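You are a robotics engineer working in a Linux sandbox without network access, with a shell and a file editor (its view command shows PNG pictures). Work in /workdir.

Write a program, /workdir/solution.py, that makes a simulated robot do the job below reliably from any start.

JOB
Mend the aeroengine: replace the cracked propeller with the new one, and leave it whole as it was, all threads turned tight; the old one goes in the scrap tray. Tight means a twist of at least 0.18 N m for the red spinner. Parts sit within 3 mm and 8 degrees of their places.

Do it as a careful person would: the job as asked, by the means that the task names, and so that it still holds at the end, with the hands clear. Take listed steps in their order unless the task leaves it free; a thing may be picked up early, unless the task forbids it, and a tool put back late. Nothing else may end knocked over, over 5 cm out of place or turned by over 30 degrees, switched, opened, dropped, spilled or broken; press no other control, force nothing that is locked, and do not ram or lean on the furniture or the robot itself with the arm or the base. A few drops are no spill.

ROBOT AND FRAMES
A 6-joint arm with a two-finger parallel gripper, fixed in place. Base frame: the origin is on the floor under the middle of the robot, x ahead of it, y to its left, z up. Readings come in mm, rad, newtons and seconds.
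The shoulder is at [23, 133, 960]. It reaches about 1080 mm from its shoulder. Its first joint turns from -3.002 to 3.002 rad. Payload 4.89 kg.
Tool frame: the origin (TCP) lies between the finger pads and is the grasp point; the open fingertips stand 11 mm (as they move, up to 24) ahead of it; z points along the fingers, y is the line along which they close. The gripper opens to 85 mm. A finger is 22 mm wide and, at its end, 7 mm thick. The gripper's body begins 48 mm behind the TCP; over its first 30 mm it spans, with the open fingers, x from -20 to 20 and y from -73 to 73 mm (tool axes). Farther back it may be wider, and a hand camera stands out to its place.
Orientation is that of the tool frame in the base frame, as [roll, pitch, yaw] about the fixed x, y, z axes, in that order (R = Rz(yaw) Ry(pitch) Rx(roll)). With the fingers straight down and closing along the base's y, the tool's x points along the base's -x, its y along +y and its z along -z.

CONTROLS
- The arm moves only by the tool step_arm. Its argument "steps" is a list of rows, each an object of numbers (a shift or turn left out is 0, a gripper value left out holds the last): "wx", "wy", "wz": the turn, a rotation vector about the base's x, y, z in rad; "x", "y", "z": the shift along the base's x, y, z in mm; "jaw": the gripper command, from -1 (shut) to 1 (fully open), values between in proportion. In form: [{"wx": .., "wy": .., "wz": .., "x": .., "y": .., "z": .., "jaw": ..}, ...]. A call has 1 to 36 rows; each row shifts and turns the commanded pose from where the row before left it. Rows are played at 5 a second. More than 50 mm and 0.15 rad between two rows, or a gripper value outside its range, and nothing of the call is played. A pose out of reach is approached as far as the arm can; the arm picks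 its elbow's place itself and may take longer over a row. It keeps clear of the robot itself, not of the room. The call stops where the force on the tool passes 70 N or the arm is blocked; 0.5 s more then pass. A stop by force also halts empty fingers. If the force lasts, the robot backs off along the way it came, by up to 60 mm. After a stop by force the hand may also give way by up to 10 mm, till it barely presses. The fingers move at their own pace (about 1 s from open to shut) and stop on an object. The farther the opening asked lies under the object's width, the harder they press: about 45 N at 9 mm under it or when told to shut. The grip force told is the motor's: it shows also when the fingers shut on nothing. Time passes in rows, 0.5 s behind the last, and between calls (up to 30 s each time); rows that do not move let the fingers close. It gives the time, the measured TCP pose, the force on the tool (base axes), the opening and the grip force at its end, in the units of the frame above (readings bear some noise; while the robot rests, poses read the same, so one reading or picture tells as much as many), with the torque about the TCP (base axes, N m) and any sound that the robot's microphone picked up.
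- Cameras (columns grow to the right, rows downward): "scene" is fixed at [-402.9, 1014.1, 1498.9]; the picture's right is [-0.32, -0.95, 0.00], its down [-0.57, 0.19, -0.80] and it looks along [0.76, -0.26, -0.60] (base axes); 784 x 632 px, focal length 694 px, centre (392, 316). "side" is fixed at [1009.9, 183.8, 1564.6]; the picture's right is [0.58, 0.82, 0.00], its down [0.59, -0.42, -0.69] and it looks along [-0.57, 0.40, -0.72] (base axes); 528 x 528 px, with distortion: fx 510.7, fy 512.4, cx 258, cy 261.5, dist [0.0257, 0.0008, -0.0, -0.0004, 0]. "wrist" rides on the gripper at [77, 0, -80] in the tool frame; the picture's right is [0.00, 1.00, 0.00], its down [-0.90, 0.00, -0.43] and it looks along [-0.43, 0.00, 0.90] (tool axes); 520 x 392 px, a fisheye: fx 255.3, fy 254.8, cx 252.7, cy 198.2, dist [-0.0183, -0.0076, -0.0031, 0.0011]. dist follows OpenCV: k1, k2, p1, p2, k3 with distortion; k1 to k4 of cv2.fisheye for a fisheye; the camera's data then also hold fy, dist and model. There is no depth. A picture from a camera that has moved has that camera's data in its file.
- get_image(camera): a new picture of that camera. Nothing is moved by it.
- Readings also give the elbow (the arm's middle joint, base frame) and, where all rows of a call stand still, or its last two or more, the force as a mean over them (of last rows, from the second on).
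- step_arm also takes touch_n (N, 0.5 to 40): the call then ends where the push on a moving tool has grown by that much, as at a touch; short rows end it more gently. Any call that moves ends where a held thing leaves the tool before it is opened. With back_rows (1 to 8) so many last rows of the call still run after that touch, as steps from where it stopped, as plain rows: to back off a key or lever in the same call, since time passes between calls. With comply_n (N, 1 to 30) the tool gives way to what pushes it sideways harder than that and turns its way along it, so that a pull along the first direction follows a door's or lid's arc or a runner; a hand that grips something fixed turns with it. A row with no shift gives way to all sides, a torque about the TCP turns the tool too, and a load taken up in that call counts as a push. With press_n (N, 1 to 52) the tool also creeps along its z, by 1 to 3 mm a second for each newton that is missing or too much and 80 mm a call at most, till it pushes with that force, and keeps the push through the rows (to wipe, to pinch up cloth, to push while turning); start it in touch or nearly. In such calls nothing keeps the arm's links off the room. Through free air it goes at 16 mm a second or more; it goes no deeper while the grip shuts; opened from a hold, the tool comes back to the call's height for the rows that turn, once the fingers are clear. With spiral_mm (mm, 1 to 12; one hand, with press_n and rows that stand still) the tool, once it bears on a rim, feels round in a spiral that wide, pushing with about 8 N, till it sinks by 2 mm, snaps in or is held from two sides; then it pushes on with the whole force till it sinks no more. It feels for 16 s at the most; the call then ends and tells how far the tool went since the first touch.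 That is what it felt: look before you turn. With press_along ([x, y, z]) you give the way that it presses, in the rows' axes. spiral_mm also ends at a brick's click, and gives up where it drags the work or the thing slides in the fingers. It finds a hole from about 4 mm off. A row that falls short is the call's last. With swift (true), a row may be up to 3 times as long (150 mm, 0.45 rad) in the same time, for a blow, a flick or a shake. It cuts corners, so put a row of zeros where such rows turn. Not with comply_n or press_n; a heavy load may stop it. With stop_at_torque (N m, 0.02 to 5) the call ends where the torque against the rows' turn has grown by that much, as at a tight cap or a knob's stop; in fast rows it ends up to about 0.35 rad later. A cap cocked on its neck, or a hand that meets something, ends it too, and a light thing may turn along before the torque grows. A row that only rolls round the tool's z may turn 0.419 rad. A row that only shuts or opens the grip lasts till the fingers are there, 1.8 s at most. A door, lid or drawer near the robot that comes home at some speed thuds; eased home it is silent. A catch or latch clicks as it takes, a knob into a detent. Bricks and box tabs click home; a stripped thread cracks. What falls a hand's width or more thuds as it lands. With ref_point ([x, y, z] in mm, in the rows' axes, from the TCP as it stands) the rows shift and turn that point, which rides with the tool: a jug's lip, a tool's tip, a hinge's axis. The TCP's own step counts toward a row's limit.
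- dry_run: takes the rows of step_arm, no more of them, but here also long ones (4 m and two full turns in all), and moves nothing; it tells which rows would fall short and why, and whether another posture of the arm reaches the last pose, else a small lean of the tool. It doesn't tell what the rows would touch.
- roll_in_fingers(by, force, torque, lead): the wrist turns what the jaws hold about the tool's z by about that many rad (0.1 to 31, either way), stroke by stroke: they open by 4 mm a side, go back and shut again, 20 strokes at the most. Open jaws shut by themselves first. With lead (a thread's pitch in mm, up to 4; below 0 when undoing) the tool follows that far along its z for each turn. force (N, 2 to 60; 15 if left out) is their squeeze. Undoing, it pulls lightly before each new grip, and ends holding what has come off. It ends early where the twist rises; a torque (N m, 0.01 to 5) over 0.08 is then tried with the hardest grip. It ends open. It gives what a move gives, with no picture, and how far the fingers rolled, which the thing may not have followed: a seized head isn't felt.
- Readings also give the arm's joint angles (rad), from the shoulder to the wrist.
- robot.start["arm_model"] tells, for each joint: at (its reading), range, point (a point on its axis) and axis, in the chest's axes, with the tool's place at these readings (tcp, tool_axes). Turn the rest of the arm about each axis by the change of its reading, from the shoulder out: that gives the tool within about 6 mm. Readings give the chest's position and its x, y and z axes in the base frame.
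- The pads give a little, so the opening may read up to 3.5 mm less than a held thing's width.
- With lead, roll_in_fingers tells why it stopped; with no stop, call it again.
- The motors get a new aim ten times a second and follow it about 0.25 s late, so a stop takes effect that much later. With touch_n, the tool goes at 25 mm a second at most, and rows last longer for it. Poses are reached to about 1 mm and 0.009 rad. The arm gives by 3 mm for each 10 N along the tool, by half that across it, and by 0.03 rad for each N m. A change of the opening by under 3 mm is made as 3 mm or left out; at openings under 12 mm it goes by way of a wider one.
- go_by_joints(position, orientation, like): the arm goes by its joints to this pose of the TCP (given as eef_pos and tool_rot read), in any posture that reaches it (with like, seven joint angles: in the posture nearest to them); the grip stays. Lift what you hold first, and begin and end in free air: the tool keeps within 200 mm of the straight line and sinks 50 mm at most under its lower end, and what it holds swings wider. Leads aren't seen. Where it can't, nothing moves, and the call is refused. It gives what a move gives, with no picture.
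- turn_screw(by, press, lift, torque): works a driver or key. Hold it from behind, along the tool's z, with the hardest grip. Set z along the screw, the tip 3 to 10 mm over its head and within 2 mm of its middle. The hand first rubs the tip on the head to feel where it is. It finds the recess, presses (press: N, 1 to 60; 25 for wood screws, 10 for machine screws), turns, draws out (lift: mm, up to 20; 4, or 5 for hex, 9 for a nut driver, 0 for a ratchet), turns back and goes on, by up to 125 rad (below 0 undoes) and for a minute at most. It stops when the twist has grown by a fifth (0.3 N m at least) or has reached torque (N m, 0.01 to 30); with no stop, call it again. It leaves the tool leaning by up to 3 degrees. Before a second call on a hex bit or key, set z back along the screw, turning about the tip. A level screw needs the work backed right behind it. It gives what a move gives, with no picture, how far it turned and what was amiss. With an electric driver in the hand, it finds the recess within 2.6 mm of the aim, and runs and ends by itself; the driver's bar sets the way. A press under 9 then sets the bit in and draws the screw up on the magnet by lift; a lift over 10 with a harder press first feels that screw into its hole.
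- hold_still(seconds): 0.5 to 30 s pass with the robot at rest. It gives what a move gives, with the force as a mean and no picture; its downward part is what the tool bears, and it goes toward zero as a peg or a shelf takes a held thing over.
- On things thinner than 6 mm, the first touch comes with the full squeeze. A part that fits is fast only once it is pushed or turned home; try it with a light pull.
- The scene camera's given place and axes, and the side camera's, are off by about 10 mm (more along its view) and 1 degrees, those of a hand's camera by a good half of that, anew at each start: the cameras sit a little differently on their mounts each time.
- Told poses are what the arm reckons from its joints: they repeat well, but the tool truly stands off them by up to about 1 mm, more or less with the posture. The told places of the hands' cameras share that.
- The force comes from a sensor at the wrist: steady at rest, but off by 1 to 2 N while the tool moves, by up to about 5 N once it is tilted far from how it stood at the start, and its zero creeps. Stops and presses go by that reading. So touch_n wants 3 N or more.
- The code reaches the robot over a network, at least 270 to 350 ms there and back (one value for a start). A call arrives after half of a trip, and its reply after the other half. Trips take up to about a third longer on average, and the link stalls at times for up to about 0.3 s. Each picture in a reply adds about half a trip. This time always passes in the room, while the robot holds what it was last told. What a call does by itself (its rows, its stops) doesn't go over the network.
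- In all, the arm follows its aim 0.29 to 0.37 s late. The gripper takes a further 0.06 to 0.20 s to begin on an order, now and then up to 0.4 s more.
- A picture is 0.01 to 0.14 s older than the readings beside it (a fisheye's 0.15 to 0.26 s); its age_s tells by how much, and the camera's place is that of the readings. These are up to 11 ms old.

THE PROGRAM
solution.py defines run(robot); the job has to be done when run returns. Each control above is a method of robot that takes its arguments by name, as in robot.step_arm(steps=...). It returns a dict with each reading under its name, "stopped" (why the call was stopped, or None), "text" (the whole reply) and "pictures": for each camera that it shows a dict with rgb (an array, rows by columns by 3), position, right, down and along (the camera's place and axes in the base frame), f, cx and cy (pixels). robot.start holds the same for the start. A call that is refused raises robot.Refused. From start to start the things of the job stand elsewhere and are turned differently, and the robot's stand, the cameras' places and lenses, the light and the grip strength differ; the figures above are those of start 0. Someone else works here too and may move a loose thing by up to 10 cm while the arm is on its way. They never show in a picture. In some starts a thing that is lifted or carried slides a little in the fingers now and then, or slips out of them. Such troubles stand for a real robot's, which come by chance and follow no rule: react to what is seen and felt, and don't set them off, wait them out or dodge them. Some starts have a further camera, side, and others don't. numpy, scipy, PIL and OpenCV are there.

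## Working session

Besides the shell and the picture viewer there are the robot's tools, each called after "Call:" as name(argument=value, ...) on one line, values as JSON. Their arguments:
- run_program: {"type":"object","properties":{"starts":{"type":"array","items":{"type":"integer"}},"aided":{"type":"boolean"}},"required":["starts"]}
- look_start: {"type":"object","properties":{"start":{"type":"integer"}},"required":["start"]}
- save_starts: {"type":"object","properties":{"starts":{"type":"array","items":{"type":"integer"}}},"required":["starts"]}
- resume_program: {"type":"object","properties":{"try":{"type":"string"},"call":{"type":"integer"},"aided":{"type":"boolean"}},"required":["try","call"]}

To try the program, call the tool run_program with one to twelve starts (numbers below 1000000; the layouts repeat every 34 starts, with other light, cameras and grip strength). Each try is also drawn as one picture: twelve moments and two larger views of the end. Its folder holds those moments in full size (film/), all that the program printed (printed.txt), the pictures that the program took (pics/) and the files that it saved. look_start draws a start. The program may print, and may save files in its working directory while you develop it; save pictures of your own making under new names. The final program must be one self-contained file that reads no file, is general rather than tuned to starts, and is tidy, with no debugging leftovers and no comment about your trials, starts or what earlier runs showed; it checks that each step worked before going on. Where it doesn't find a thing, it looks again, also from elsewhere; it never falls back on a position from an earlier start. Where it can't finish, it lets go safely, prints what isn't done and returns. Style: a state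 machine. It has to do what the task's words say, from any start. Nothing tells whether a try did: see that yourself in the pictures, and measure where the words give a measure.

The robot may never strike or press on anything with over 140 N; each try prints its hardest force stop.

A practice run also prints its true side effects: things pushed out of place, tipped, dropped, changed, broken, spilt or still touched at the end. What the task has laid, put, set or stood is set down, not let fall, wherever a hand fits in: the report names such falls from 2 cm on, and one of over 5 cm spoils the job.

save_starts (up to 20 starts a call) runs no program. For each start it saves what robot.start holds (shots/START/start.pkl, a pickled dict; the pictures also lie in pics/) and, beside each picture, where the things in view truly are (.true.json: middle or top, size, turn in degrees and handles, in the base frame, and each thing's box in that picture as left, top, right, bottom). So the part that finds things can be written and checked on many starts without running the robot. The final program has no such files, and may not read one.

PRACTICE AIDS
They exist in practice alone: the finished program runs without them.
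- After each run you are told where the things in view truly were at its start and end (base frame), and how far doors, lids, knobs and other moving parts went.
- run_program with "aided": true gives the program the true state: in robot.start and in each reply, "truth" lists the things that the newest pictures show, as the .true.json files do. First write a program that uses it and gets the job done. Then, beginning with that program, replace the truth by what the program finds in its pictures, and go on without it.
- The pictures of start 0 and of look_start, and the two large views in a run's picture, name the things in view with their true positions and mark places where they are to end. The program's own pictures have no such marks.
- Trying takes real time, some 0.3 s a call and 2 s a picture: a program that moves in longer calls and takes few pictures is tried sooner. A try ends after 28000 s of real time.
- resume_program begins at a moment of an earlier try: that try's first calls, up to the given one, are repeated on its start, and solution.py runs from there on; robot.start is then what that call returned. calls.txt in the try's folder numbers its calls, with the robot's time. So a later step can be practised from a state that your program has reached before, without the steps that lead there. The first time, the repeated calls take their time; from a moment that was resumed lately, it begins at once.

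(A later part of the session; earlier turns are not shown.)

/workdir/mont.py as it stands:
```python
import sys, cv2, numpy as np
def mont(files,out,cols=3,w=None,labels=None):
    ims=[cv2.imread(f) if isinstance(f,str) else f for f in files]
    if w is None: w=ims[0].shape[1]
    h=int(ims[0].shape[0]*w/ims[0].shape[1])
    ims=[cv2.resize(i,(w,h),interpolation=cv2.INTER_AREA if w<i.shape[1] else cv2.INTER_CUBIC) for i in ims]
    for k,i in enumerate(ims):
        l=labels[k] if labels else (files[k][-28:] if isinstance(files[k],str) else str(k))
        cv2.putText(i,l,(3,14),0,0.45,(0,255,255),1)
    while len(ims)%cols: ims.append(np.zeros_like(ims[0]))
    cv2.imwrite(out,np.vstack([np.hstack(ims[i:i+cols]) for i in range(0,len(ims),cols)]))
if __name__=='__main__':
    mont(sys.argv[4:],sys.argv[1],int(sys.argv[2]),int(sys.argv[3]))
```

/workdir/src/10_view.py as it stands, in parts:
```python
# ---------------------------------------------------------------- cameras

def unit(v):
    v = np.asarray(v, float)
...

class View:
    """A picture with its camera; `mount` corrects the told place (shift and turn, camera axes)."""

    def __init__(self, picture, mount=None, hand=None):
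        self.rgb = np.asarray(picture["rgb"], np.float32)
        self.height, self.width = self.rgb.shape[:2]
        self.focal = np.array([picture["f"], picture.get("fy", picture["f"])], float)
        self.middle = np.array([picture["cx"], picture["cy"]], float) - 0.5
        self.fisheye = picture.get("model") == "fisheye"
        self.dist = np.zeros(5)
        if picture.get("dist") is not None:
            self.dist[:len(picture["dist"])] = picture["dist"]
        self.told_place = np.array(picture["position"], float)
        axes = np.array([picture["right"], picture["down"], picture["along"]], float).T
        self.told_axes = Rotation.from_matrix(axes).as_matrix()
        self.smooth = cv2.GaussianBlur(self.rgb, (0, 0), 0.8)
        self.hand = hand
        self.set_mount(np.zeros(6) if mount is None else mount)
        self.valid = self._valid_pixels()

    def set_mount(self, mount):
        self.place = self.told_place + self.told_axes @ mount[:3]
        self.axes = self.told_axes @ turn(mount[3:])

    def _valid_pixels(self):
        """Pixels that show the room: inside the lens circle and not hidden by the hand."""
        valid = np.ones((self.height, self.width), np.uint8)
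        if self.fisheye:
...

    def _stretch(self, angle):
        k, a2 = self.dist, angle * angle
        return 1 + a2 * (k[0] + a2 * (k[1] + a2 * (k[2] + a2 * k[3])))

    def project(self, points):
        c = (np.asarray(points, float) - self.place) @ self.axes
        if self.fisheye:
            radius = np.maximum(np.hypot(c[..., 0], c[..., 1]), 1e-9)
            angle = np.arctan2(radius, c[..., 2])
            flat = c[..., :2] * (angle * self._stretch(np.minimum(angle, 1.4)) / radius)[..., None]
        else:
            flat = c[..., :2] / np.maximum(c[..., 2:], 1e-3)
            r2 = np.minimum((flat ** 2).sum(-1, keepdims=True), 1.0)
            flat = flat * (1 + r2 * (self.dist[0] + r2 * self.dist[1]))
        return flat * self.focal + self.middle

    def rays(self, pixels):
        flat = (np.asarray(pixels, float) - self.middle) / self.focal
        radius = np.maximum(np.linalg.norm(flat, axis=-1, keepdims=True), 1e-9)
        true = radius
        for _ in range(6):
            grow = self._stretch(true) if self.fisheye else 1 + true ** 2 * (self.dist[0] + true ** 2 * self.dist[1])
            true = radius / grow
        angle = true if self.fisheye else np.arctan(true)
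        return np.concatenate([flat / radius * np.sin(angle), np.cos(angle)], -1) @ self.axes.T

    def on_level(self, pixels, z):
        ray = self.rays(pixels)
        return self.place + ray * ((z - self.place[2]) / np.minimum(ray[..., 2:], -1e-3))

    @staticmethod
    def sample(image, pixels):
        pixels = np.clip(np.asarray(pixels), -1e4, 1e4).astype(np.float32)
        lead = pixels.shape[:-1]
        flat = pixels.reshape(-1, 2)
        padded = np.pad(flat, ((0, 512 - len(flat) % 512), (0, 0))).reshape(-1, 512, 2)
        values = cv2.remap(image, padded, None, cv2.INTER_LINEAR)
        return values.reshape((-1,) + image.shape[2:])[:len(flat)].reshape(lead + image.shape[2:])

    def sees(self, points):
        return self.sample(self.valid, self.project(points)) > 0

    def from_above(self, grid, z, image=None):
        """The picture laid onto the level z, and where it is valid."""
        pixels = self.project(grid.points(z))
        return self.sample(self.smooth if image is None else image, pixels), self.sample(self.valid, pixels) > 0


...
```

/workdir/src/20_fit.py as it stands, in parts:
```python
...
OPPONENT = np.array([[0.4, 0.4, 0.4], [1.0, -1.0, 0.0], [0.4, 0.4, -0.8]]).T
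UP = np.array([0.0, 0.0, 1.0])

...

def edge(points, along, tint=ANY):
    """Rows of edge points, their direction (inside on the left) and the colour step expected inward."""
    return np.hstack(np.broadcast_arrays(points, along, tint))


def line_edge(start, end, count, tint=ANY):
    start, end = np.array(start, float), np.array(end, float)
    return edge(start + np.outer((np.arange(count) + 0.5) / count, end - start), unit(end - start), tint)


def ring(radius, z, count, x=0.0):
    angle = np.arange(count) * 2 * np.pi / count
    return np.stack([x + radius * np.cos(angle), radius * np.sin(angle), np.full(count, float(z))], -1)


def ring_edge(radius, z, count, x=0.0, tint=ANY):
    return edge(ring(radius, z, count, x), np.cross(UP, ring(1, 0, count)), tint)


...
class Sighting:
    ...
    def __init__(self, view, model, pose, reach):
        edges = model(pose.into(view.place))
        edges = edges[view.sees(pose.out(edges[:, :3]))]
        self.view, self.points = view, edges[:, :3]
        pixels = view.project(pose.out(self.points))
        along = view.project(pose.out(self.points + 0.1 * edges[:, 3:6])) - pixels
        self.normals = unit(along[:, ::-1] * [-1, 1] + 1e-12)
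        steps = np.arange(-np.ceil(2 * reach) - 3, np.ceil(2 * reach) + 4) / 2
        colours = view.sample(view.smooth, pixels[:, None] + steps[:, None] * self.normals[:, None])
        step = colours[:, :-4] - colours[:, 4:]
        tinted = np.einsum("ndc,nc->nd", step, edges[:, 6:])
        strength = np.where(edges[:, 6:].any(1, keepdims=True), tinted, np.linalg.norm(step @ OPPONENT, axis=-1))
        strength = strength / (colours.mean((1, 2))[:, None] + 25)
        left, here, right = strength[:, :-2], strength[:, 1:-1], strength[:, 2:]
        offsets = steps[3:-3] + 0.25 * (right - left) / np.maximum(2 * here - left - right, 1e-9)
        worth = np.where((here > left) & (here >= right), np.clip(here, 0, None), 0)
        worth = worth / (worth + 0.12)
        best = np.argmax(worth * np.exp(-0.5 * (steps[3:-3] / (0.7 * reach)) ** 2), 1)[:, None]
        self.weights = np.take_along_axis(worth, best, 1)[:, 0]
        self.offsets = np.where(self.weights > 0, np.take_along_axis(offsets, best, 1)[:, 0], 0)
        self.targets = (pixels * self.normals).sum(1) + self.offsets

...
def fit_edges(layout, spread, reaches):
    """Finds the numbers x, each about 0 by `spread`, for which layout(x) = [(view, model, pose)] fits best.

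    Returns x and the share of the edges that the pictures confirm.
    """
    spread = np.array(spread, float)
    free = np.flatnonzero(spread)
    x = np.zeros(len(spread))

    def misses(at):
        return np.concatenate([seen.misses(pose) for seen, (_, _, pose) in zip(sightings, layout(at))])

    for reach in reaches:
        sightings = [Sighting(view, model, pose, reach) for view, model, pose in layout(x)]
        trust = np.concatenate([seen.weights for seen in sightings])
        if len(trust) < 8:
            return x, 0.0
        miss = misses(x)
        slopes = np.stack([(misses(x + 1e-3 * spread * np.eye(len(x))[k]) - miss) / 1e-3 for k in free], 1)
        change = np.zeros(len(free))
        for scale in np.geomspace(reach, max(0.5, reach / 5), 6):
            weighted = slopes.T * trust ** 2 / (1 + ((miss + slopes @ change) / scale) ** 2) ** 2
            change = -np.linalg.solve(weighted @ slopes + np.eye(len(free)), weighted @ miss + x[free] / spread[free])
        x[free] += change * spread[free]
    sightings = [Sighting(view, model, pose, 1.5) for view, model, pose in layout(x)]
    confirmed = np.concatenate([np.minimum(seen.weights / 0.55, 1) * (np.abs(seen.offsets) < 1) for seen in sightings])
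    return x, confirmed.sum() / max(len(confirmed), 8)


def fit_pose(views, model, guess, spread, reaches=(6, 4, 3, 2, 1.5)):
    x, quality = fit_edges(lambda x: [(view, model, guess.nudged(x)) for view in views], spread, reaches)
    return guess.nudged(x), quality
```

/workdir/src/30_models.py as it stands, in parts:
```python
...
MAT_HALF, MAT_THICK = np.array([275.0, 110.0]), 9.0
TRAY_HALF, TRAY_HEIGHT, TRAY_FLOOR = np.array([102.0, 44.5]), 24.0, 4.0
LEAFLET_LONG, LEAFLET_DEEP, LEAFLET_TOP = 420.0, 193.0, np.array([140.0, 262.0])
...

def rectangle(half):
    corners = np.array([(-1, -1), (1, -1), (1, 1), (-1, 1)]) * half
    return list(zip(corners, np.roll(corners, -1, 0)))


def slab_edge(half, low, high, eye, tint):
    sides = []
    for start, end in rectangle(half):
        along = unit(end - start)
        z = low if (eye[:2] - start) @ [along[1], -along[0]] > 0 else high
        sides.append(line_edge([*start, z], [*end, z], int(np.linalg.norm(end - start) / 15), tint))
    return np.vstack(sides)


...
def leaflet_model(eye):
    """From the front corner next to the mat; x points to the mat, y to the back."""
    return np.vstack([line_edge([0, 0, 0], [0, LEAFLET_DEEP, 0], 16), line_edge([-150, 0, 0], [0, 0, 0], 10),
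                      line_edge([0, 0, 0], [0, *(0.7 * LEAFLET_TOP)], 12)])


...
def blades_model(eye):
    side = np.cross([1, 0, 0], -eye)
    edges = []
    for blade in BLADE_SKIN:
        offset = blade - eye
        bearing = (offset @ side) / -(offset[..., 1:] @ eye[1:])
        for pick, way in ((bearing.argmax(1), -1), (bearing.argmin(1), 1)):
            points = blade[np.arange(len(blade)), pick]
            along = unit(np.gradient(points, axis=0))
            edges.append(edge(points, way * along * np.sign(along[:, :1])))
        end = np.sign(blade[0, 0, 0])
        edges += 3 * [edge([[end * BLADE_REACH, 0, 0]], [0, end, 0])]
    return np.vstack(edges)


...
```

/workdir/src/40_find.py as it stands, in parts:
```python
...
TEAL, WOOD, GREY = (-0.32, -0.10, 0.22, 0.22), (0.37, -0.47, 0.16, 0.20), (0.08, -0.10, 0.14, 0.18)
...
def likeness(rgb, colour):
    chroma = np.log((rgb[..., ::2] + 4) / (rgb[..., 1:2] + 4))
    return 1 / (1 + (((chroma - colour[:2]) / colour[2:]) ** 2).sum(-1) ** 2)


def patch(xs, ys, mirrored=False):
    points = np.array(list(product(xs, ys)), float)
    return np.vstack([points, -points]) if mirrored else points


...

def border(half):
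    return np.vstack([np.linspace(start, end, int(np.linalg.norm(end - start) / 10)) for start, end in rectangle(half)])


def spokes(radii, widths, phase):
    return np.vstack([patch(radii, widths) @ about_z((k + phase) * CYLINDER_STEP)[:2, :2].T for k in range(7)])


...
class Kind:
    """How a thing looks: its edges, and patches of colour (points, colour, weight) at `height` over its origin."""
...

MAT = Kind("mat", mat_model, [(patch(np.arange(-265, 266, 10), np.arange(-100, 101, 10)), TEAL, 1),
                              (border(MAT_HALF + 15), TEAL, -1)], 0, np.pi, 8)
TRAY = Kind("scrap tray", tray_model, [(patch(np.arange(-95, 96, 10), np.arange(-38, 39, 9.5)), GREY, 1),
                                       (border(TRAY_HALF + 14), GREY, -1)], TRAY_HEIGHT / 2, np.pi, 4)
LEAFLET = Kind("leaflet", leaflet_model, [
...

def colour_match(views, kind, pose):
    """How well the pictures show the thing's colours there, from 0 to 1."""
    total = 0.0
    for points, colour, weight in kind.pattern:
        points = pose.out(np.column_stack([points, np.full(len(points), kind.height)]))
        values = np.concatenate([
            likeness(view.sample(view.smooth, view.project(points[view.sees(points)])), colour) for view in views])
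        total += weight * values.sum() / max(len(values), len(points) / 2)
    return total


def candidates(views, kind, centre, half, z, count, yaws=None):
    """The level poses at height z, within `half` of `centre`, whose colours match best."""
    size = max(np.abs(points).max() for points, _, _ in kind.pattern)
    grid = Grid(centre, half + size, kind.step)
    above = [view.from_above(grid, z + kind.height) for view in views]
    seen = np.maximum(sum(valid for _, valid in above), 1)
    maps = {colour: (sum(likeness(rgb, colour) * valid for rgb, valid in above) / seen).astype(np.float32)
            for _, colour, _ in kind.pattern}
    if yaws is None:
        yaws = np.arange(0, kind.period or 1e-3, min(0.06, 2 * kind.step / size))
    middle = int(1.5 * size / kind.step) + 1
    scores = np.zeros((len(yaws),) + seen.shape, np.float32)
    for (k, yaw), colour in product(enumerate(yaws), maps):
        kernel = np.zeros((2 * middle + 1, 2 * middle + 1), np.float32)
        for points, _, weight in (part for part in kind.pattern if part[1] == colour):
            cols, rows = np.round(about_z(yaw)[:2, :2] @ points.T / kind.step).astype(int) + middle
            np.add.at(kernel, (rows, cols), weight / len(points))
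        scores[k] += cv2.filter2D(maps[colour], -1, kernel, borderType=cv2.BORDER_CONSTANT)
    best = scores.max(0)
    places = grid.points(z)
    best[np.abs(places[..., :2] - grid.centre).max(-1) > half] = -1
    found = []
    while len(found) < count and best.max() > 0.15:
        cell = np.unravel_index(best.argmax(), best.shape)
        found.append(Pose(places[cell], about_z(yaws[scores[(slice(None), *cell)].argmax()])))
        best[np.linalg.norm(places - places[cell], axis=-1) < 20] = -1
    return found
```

```bash
cd /workdir && cat > src/00_head.py <<'E'
"""Replaces the cracked propeller of a model aeroengine.

The hand camera finds the things by colour and fits their outlines; it is calibrated on the spot against the mat
and the engine. A state machine takes spinner, hub plate and cracked propeller off, lays the propeller in the scrap
tray, and mounts the new propeller, the plate and the spinner. Lengths are in mm, angles in rad.
"""
from dataclasses import dataclass
from functools import lru_cache
from itertools import product

import cv2
import numpy as np
from scipy.spatial.transform import Rotation


class Trouble(Exception):
    """A step did not work; the job looks again and goes on from what it finds."""


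# ---------------------------------------------------------------- geometry

UP = np.array([0.0, 0.0, 1.0])


def unit(v):
    v = np.asarray(v, float)
    return v / np.linalg.norm(v, axis=-1, keepdims=True)


def turn(rotvec):
    return Rotation.from_rotvec(rotvec).as_matrix()


def about_z(angle):
    return turn([0.0, 0.0, angle])


def angle_of(axes):
    return Rotation.from_matrix(axes).as_rotvec()


def tipping(start, end):
    """The shortest turn that takes one direction into another."""
    axis = np.cross(start, end)
    size = np.linalg.norm(axis)
    return axis / max(size, 1e-9) * np.arctan2(size, start @ end)


def wrap(angle, period=2 * np.pi):
    return (angle + period / 2) % period - period / 2


class Pose:
    def __init__(self, place, axes=None):
        self.place = np.array(place, float)
        self.axes = np.eye(3) if axes is None else np.array(axes, float)

    def __matmul__(self, other):
        return Pose(self.out(other.place), self.axes @ other.axes)

    def inverse(self):
        return Pose(-self.place @ self.axes, self.axes.T)

    def out(self, points):
        return np.asarray(points, float) @ self.axes.T + self.place

    def into(self, points):
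        return (np.asarray(points, float) - self.place) @ self.axes

    def nudged(self, change, axes=None):
        """Shifted and turned about its origin, along `axes` (its own if left out)."""
        axes = self.axes if axes is None else axes
        change = np.asarray(change, float)
        return Pose(self.place + axes @ change[:3], turn(axes @ change[3:]) @ self.axes)

    def shifted(self, shift):
        return Pose(self.place + shift, self.axes)

    def at_height(self, z):
        return Pose([*self.place[:2], z], self.axes)

    def backed(self, distance):
        return self.shifted(-distance * self.axes[:, 2])

    def levelled(self, share=1.0):
        return Pose(self.place, turn(share * tipping(self.axes[:, 2], UP)) @ self.axes)

    def apart(self, other):
        """The level distance to another pose."""
        return np.linalg.norm((self.place - other.place)[:2])

    @property
    def yaw(self):
        return np.arctan2(self.axes[1, 0], self.axes[0, 0])

    @property
    def tilt(self):
        return np.arccos(min(1.0, abs(self.axes[2, 2])))


def ring(radius, z, count, x=0.0):
    angle = np.arange(count) * 2 * np.pi / count
    return np.stack([x + radius * np.cos(angle), radius * np.sin(angle), np.full(count, float(z))], -1)


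def sides(corners):
    return list(zip(corners, np.roll(corners, -1, 0)))


def rectangle(half):
    return sides(np.array([(-1, -1), (1, -1), (1, 1), (-1, 1)]) * half)


def dotted(lines, spacing):
    return np.vstack([np.linspace(start, end, int(np.linalg.norm(end - start) / spacing) + 1, endpoint=False)
                      for start, end in lines])


E
cat > src/05_hand.py <<'E'
# ---------------------------------------------------------------- shape of the hand

DOWN = np.diag([1.0, -1.0, -1.0])
FULL_GAP = 85.0
# Balls (x, y, z, radius) round the gripper's body and the camera.
HAND_BALLS = np.array([(0, 0, -105, 45), (0, 0, -135, 45), (0, 0, -170, 46), (0, 0, -205, 48), (0, 0, -242, 52),
                       (78, 0, -92, 27), (52, 0, -104, 26)], float)


def fingertip(gap):
    """How far the fingertips stand ahead of the TCP at this opening."""
    return 24.0 - 57.2 * (1 - np.sqrt(1 - ((gap / 2 - 6.2) / 57.2) ** 2))


def finger_pieces(gap):
    """Points on the convex pieces of the fingers and the palm, in the tool frame; the two fingertips come first."""
    pad, tip, knuckle = gap / 2, fingertip(gap), 61 + 0.14 * gap
    outlines = [
        (11, [(pad, tip), (pad + 7.5, tip), (pad + 7.5, tip - 38), (pad, tip - 38)]),
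        (14, [(pad + 1, tip - 38), (pad + 14, tip - 36), (pad + 31, tip - 50), (pad + 1, tip - 52)]),
        (14, [(pad + 31, tip - 50), (knuckle, -70), (knuckle, -82), (30, -85), (pad + 10, tip - 52)]),
        (20, [(pad, tip - 42), (pad + 12, tip - 42), (20, -80), (6, -80)]),
        (20, [(0, -63), (42, -63), (42, -85), (0, -85)])]
    return [np.array([(x, side * y, z) for x in np.linspace(-half, half, 4)
                      for y, z in dotted(sides(np.array(outline, float)), 8)])
            for half, outline in outlines for side in (-1, 1)]


@lru_cache(maxsize=None)
def hand_balls(gap):
    points = np.vstack(finger_pieces(gap))
    return np.vstack([np.column_stack([points, np.zeros(len(points))]), HAND_BALLS])


def fingertip_corners(gap):
    """The corners of both fingertips, finger by finger."""
    return np.array([[(x, side * (gap / 2 + y), fingertip(gap)) for x in (-11, 11) for y in (0, 7.5)]
                     for side in (-1, 1)])


E
python3 - <<'E'
s=open('src/10_view.py').read()
s="# ---------------------------------------------------------------- cameras\n\n"+s[s.index("class View:"):]
s=s.replace('''def __init__(self, picture, mount=None, hand=None):''','''def __init__(self, picture, mount=np.zeros(6)):''')
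a=s.index("        self.told_place ="); b=s.index("    def _stretch")
s=s[:a]+'''        axes = np.array([picture["right"], picture["down"], picture["along"]], float).T
        self.told = Pose(picture["position"], Rotation.from_matrix(axes).as_matrix())
        self.camera = self.told.nudged(mount)
        self.valid = np.ones(self.smooth.shape[:2], np.uint8)
        if self.fisheye:
            rows, cols = np.indices(self.valid.shape)
            self.valid[np.hypot(cols - self.middle[0], rows - self.middle[1]) > 1.02 * self.focal[0]] = 0

    def hide(self, points):
        """Marks what a convex body covers as not valid."""
        outline = cv2.convexHull(self.project(points).astype(np.float32))
        cv2.fillConvexPoly(self.valid, np.round(outline).astype(np.int32), 0)

'''+s[b:]
s=s.replace('''        self.rgb = np.asarray(picture["rgb"], np.float32)
        self.height, self.width = self.rgb.shape[:2]
''','''        self.smooth = cv2.GaussianBlur(np.asarray(picture["rgb"], np.float32), (0, 0), 0.8)
''')
s=s.replace("c = (np.asarray(points, float) - self.place) @ self.axes","c = self.camera.into(points)")
a=s.index("    def rays("); b=s.index("    @staticmethod")
s=s[:a]+s[b:]
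a=s.index("    def sees(")
s=s[:a]+'''    def sees(self, points):
        return self.sample(self.valid, self.project(points)) > 0

    def colours(self, points):
        return self.sample(self.smooth, self.project(points))


'''
open('src/10_view.py','w').write(s)

s=open('src/20_fit.py').read()
a=s.index("UP = np.array"); b=s.index("def edge(")
s=s[:a]+"\n\n"+s[b:]
a=s.index("def ring("); b=s.index("def ring_edge(")
s=s[:a]+s[b:]
s=s.replace("pose.into(view.place)","pose.into(view.camera.place)")
s=s.replace("""        edges = edges[view.sees(pose.out(edges[:, :3]))]
""","""        self.count = len(edges)
        edges = edges[view.sees(pose.out(edges[:, :3]))]
""")
s=s.replace("return x, confirmed.sum() / max(len(confirmed), 8)","return x, confirmed.sum() / max(len(confirmed), 0.6 * sightings[0].count)")
a=s.index("def fit_pose")
s=s[:a]+'''def fit_pose(views, model, guess, spread, axes=None, reaches=(6, 4, 3, 2, 1.5)):
    x, quality = fit_edges(lambda x: [(view, model, guess.nudged(x, axes)) for view in views], spread, reaches)
    return guess.nudged(x, axes), quality


'''
open('src/20_fit.py','w').write(s)

s=open('src/30_models.py').read()
a=s.index("def rectangle"); b=s.index("def slab_edge(")
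s=s[:a]+s[b:]
s=s.replace("    sides = []\n","    edges = []\n").replace("        sides.append(","        edges.append(").replace("np.vstack(sides)","np.vstack(edges)")
s=s.replace('''line_edge([-150, 0, 0], [0, 0, 0], 10),
                      line_edge([0, 0, 0], [0, *(0.7 * LEAFLET_TOP)], 12)])''','''line_edge([-150, 0, 4], [0, 0, 4], 10),
                      line_edge([0, 0, 4], [0, *(0.7 * LEAFLET_TOP)], 12)])''')
open('src/30_models.py','w').write(s+"\n\n")

s=open('src/40_find.py').read()
a=s.index("def border("); b=s.index("def spokes(")
s=s[:a]+s[b:]
s=s.replace("border(MAT_HALF + 15)","dotted(rectangle(MAT_HALF + 15), 10)").replace("border(TRAY_HALF + 14)","dotted(rectangle(TRAY_HALF + 14), 10)")
a=s.index("MAT = Kind("); b=s.index("TRAY = Kind(")
s=s[:a]+'''MAT_FACE = patch(np.arange(-265, 266, 10), np.arange(-100, 101, 10))
MAT = Kind("mat", mat_model, [(MAT_FACE, TEAL, 1), (MAT_FACE, WOOD, -1),
                              (dotted(rectangle(MAT_HALF + 15), 10), TEAL, -1)], 0, np.pi, 8)
'''+s[b:]
a=s.index("def colour_match(")
s=s[:a]+'''def colour_match(views, kind, pose):
    """How well the pictures show the thing's colours there, from 0 to 1."""
    total = 0.0
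    for points, colour, weight in kind.pattern:
        points = pose.out(np.column_stack([points, np.full(len(points), kind.height)]))
        values = np.concatenate([likeness(view.colours(points[view.sees(points)]), colour) for view in views])
        total += weight * values.sum() / max(len(values), len(points) / 2)
    return total


def candidates(views, kind, middle, half, count, yaws=None):
    """The level poses within `half` of the pose `middle`, along its axes, whose colours match best."""
    size = max(np.abs(points).max() for points, _, _ in kind.pattern)
    xs, ys = (np.arange(-reach - size, reach + size, kind.step) for reach in half)
    cells = np.stack([*np.meshgrid(xs, ys), np.zeros((len(ys), len(xs)))], -1)
    points = middle.out(cells) + kind.height * UP
    above = [(view.colours(points), view.sees(points)) for view in views]
    seen = np.maximum(sum(valid for _, valid in above), 1)
    maps = {colour: (sum(likeness(rgb, colour) * valid for rgb, valid in above) / seen).astype(np.float32)
            for _, colour, _ in kind.pattern}
    if yaws is None:
        yaws = np.arange(0, kind.period or 1e-3, min(0.06, 2 * kind.step / size))
    centre = int(1.2 * size / kind.step) + 2
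    scores = np.zeros((len(yaws),) + seen.shape, np.float32)
    for (k, yaw), colour in product(enumerate(yaws), maps):
        kernel = np.zeros((2 * centre + 1, 2 * centre + 1), np.float32)
        for spots, _, weight in (part for part in kind.pattern if part[1] == colour):
            cols, rows = np.round(about_z(yaw)[:2, :2] @ spots.T / kind.step).astype(int) + centre
            np.add.at(kernel, (rows, cols), weight / len(spots))
        scores[k] += cv2.filter2D(maps[colour], -1, kernel, borderType=cv2.BORDER_CONSTANT)
    best = np.where((np.abs(cells[..., :2]) <= half).all(-1), scores.max(0), 0)
    found = []
    while len(found) < count and best.max() > 0.15:
        cell = np.unravel_index(best.argmax(), best.shape)
        found.append(middle @ Pose(cells[cell], about_z(yaws[scores[(slice(None), *cell)].argmax()])))
        best[np.linalg.norm(cells - cells[cell], axis=-1) < 20] = 0
    return found


'''
open('src/40_find.py','w').write(s)
E
cat > dev.py <<'E'
import glob,pickle,os,sys,time,json
import numpy as np
np.set_printoptions(suppress=True, precision=2, linewidth=200)
for _f in sorted(glob.glob('/workdir/src/*.py')): exec(compile(open(_f).read(),_f,'exec'))
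from mont import mont
def load(f,mount=None,gap=85):
    d=pickle.load(open(f,'rb')); mount=d.get('mount',np.zeros(6)) if mount is None else mount
    v=View(d['pic'],mount); v.rgb=np.asarray(d['pic']['rgb'],np.float32); v.tool=Pose(d['p'],d['R']); v.d=d
    if v.fisheye:
        for piece in finger_pieces(d.get('gap',gap)): v.hide(v.tool.out(piece))
    v.truth=d['truth']; v.name=f; return v
def TC(v,n): t=v.truth[n]; return np.array(t.get('centre',t.get('top')))
def TY(v,n): return np.radians(v.truth[n]['yaw'])
def TP(v,n): return Pose(TC(v,n),about_z(TY(v,n)))
def bgr(a): return np.clip(a[...,::-1],0,255).astype(np.uint8).copy()
def overlay(v,model,pose,size=400,gain=1.4,pad=1.25,box=None):
    e=model(pose.into(v.camera.place)); P=pose.out(e[:,:3]); px=v.project(P); ok=v.sees(P)
    c=(px.max(0)+px.min(0))/2; h=max(np.abs(px-c).max()*pad,15)
    if box is not None: c=v.project(pose.place); h=box
    S=size/(2*h); M=np.array([[S,0,-(c[0]-h)*S],[0,S,-(c[1]-h)*S]])
    im=cv2.warpAffine(bgr(v.rgb*gain),M,(size,size),flags=cv2.INTER_CUBIC)
    for p,o in zip(px,ok): cv2.circle(im,tuple(np.round((p-c+h)*S*8).astype(int).tolist()),9,(0,255,0) if o else (255,0,255),-1,cv2.LINE_AA,3)
    return im
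MO=pickle.load(open('/workdir/mounts.pkl','rb'))
def gapof(f):
    t=os.path.basename(f)[3:-4]; n=int(os.path.basename(f)[:2])
    if n<5 or '009' in f: return 85
    return 30 if t in('off','lift','carry','low','grip','over','in') else 47
def L(f):
    f=glob.glob('/workdir/runs/'+f+'*.pkl')[0]; r=f.split('/')[-2]
    return load(f,MO[r],gapof(f)) if r in MO else load(f)
E
cat > t12.py <<'E'
from dev import *
for s in sorted(map(int,os.listdir('shots'))):
    d=pickle.load(open(f'shots/{s}/start.pkl','rb')); T=json.load(open(f'shots/{s}/pics/000_scene.true.json')); T=T if isinstance(T,list) else T['things']
    m=[t for t in T if t['name'].startswith('teal')]; 
    if not m: print(s,'no truth'); continue
    m=m[0]; out=str(s)
    for cams in (('scene','wrist'),('scene','side','wrist')):
        vs=[View(d['pictures'][c]) for c in cams]; t=time.time(); r=[]
        for z in np.arange(650,951,30):
            r+=[(colour_match(vs,MAT,p),p) for p in candidates(vs,MAT,Pose([300,0,z]),(700,1000),1)]
        c,p=max(r,key=lambda k:k[0])
        out+=' | %.1fs %.2f %s %.0f'%(time.time()-t,c,(p.place-m['centre']).round(),np.degrees(wrap(p.yaw-np.radians(m['yaw']),np.pi)))
    print(out,flush=True)
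    if s>14: break
E
python3 t12.py
```

```text
0 no truth
1 no truth
2 no truth
3 no truth
4 | 4.6s 0.47 [ 1.  3. 16.] -2 | 4.6s 0.43 [ -7.  11. -14.] 1
5 no truth
6 no truth
7 no truth
8 | 4.2s 0.41 [ 4.  2. 16.] 1 | 4.6s 0.44 [-4. -6. 16.] 1
9 no truth
10 no truth
11 no truth
12 no truth
13 no truth
14 no truth
15 no truth
16 no truth
17 no truth
18 no truth
19 no truth
20 no truth
21 no truth
22 no truth
23 no truth
24 no truth
25 no truth
26 no truth
27 no truth
28 no truth
29 no truth
30 no truth
31 no truth
32 no truth
33 no truth
34 no truth
35 no truth
68 no truth
69 | 4.4s 0.29 [-36. -32.  46.] -3 | 4.3s 0.21 [-52.   0. -44.] -0
```

```bash
cd /workdir && sed -i 's/TEAL, -1)\], 0, np.pi, 8)/TEAL, -1)], 0, np.pi, 10)/' src/40_find.py && cat > t12.py <<'E'
from dev import *
for s in sorted(map(int,os.listdir('shots'))):
    d=pickle.load(open(f'shots/{s}/start.pkl','rb')); T=sum([json.load(open(f)) for f in glob.glob(f'shots/{s}/pics/*.true.json')],[])
    m=[t for t in T if t['name'].startswith('scrap')]; 
    if not m: print(s,'no truth'); continue
    m=m[0]; out=str(s); M=np.array(m.get('centre',m.get('top'))); M[2]=789; M-=220*np.array([.707,-.707,0])
    for cams in (('scene',),('scene','wrist'),('scene','side','wrist')):
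        vs=[View(d['pictures'][c]) for c in cams]; t=time.time(); r=[]
        for z in np.arange(660,951,40):
            r+=[(colour_match(vs,MAT,p),p) for p in candidates(vs,MAT,Pose([300,0,z]),(700,1000),1)]
        if not r: out+=' | none'; continue
        c,p=max(r,key=lambda k:k[0])
        out+=' | %.2f %s %.0f'%(c,(p.place-M).round(),np.degrees(wrap(p.yaw+.785,np.pi)))
    print(out,flush=True)
E
time python3 t12.py
```

```text
Traceback (most recent call last):
  File "/workdir/t12.py", line 3, in <module>
    d=pickle.load(open(f'shots/{s}/start.pkl','rb')); T=sum([json.load(open(f)) for f in glob.glob(f'shots/{s}/pics/*.true.json')],[])
                                                        ~~~^^^^^^^^^^^^^^^^^^^^^^^^^^^^^^^^^^^^^^^^^^^^^^^^^^^^^^^^^^^^^^^^^^^^^^^^^^^
TypeError: can only concatenate list (not "dict") to list

real	0m0.329s
user	0m0.500s
sys	0m0.032s
```

```bash
cd /workdir && sed -i "s/json.load(open(f)) for f/json.load(open(f))['things'] for f/" t12.py && time python3 t12.py
```

```text
0 | 0.33 [ 21.  -3. -49.] 2 | 0.36 [-59.  27.  31.] 2 | 0.38 [-1039.  -183.   151.] 30
1 | 0.40 [ 21. -16.  -9.] 2 | 0.42 [11. -6. -9.] -1 | 0.39 [ 1. -6. -9.] -1
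2 | 0.44 [-14.  32.  31.] 2 | 0.39 [-4.  2. -9.] 2 | 0.42 [-4.  2. -9.] 2
3 | 0.47 [ 75. -24. -89.] -1 | 0.50 [-15.  -4.  -9.] -1 | 0.50 [-5. -4. -9.] -1
4 | 0.51 [ 14. -83. -89.] -1 | 0.50 [ 4.  7. -9.] -1 | 0.47 [-6.  7. -9.] -1
5 | 0.38 [ 114.   34. -129.] -1 | 0.38 [ 4. 14. -9.] -1 | 0.33 [-26.  14.  31.] -1
6 | 0.35 [ 52. -17. -49.] -1 | 0.42 [ 2.  3. -9.] -1 | 0.40 [ 2. -7. -9.] -1
7 | 0.33 [-12.  19.  31.] 2 | 0.34 [-12.   9.  31.] -1 | 0.34 [-2. 19. -9.] 2
8 | 0.44 [ -4. -11.  -9.] -1 | 0.38 [  6. -11.  -9.] -1 | 0.38 [ -4. -11.  -9.] 2
9 | 0.37 [36.  2. -9.] 2 | 0.35 [ 6. 12. -9.] 2 | 0.32 [-4.  2. -9.] 2
10 | 0.41 [-19.  37.  31.] -1 | 0.37 [ 1.  7. -9.] -1 | 0.26 [ 1.  7. -9.] -1
11 | 0.28 [-11.  17.  -9.] -1 | 0.35 [ 9.  7. -9.] -1 | 0.38 [ 9.  7. -9.] -1
12 | 0.31 [ -2. -24.  31.] -1 | 0.35 [18. -4. -9.] -1 | 0.37 [ 8. 16. -9.] -1
13 | 0.34 [-6. -8. 31.] -1 | 0.31 [ 4. 12. -9.] -1 | 0.32 [ 4.  2. -9.] -1
14 | 0.33 [-33.  30.  31.] -1 | 0.27 [-3.  0. -9.] -1 | 0.28 [ -653. -1690.    -9.] -59
15 | 0.46 [-14.  17.  31.] -1 | 0.41 [-14. -13.  -9.] -1 | 0.41 [-14. -13.  -9.] -1
16 | 0.53 [-27.  33.  -9.] 2 | 0.51 [-37.  23.  -9.] 2 | 0.48 [-37.  23.  -9.] 2
17 | 0.44 [ 37.   6. -49.] -4 | 0.43 [-13.  16.  -9.] -4 | 0.34 [-3.  6. -9.] -4
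18 | 0.29 [  6. -30.  -9.] -1 | 0.29 [-14. -30.  31.] -1 | 0.23 [-24.  10.  -9.] -1
19 | 0.55 [ 13. 128. -49.] -1 | 0.51 [-17. -32.  31.] -1 | 0.48 [-7. 28. -9.] -1
20 | 0.50 [ 60.   3. -89.] -1 | 0.41 [-30.  -7.  31.] -1 | 0.36 [-40.   3.  31.] -1
21 | 0.47 [  4. -12.  -9.] -1 | 0.39 [  4. -12.  -9.] -1 | 0.35 [ 4. -2. -9.] -1
22 | 0.45 [ 45. -55. -89.] -1 | 0.36 [ 15.  15. -49.] -1 | 0.37 [ -5.  35. -49.] -1
23 | 0.38 [ 93. -13. -89.] -1 | 0.31 [103. -13. -89.] 2 | 0.35 [ 23.   7. -49.] 2
24 | 0.49 [ -1. -51. -89.] -1 | 0.47 [ 9. -1. -9.] -1 | 0.42 [ 9. -1. -9.] -1
25 | 0.50 [ 26. -26. -49.] -1 | 0.46 [16. 24. -9.] -1 | 0.45 [16. 24. -9.] -1
26 | 0.43 [20. 30. 31.] 2 | 0.31 [ 10. -10.  -9.] 2 | 0.36 [-0.  0. -9.] 2
27 | 0.45 [ 4. 20. 31.] -4 | 0.42 [ 4.  0. -9.] -4 | 0.42 [ 4.  0. -9.] -4
28 | 0.42 [-21.  14.  31.] -1 | 0.38 [19. 24. -9.] -1 | 0.35 [-21.  -6.  31.] -1
29 | 0.42 [-18. -20.  -9.] -1 | 0.30 [-98.  10.  71.] -1 | 0.29 [-38.   0.  31.] -1
30 | 0.44 [ 72.  12. -49.] -1 | 0.45 [12.  2. -9.] -1 | 0.41 [ 2.  2. -9.] -1
31 | 0.46 [13.  0. -9.] -1 | 0.41 [ 23.  30. -49.] -1 | 0.42 [ 23.  30. -49.] 2
32 | 0.48 [ 7.  0. -9.] 2 | 0.48 [ 7.  0. -9.] 2 | 0.32 [  7. -10.  -9.] 2
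33 | 0.47 [-17.  -9.  31.] -1 | 0.44 [ 3.  1. -9.] -1 | 0.40 [-7.  1. -9.] -1
34 | 0.51 [-39. -24.  -9.] -1 | 0.30 [-29.   6. -49.] -1 | 0.35 [-19.  -4. -49.] -1
35 | 0.33 [ 1. 14. -9.] -1 | 0.38 [ 1.  4. -9.] -1 | 0.28 [ 1.  4. -9.] 2
68 | 0.34 [31. -4. -9.] -1 | 0.40 [21.  6. -9.] 2 | 0.38 [21.  6. -9.] 2
69 | 0.35 [ 21. -66. -89.] 2 | 0.30 [-29. -26.  31.] -1 | 0.23 [ 1. -6. -9.] 2
102 | 0.41 [  1. -14.  -9.] -1 | 0.45 [-9.  6. -9.] 2 | 0.45 [11. -4. -9.] -1
103 | 0.51 [-39.   4.  -9.] -1 | 0.32 [-19.  -6.  31.] -1 | 0.32 [-29.  -6.  -9.] 2
real	4m6.960s
user	4m6.802s
sys	0m0.232s
```

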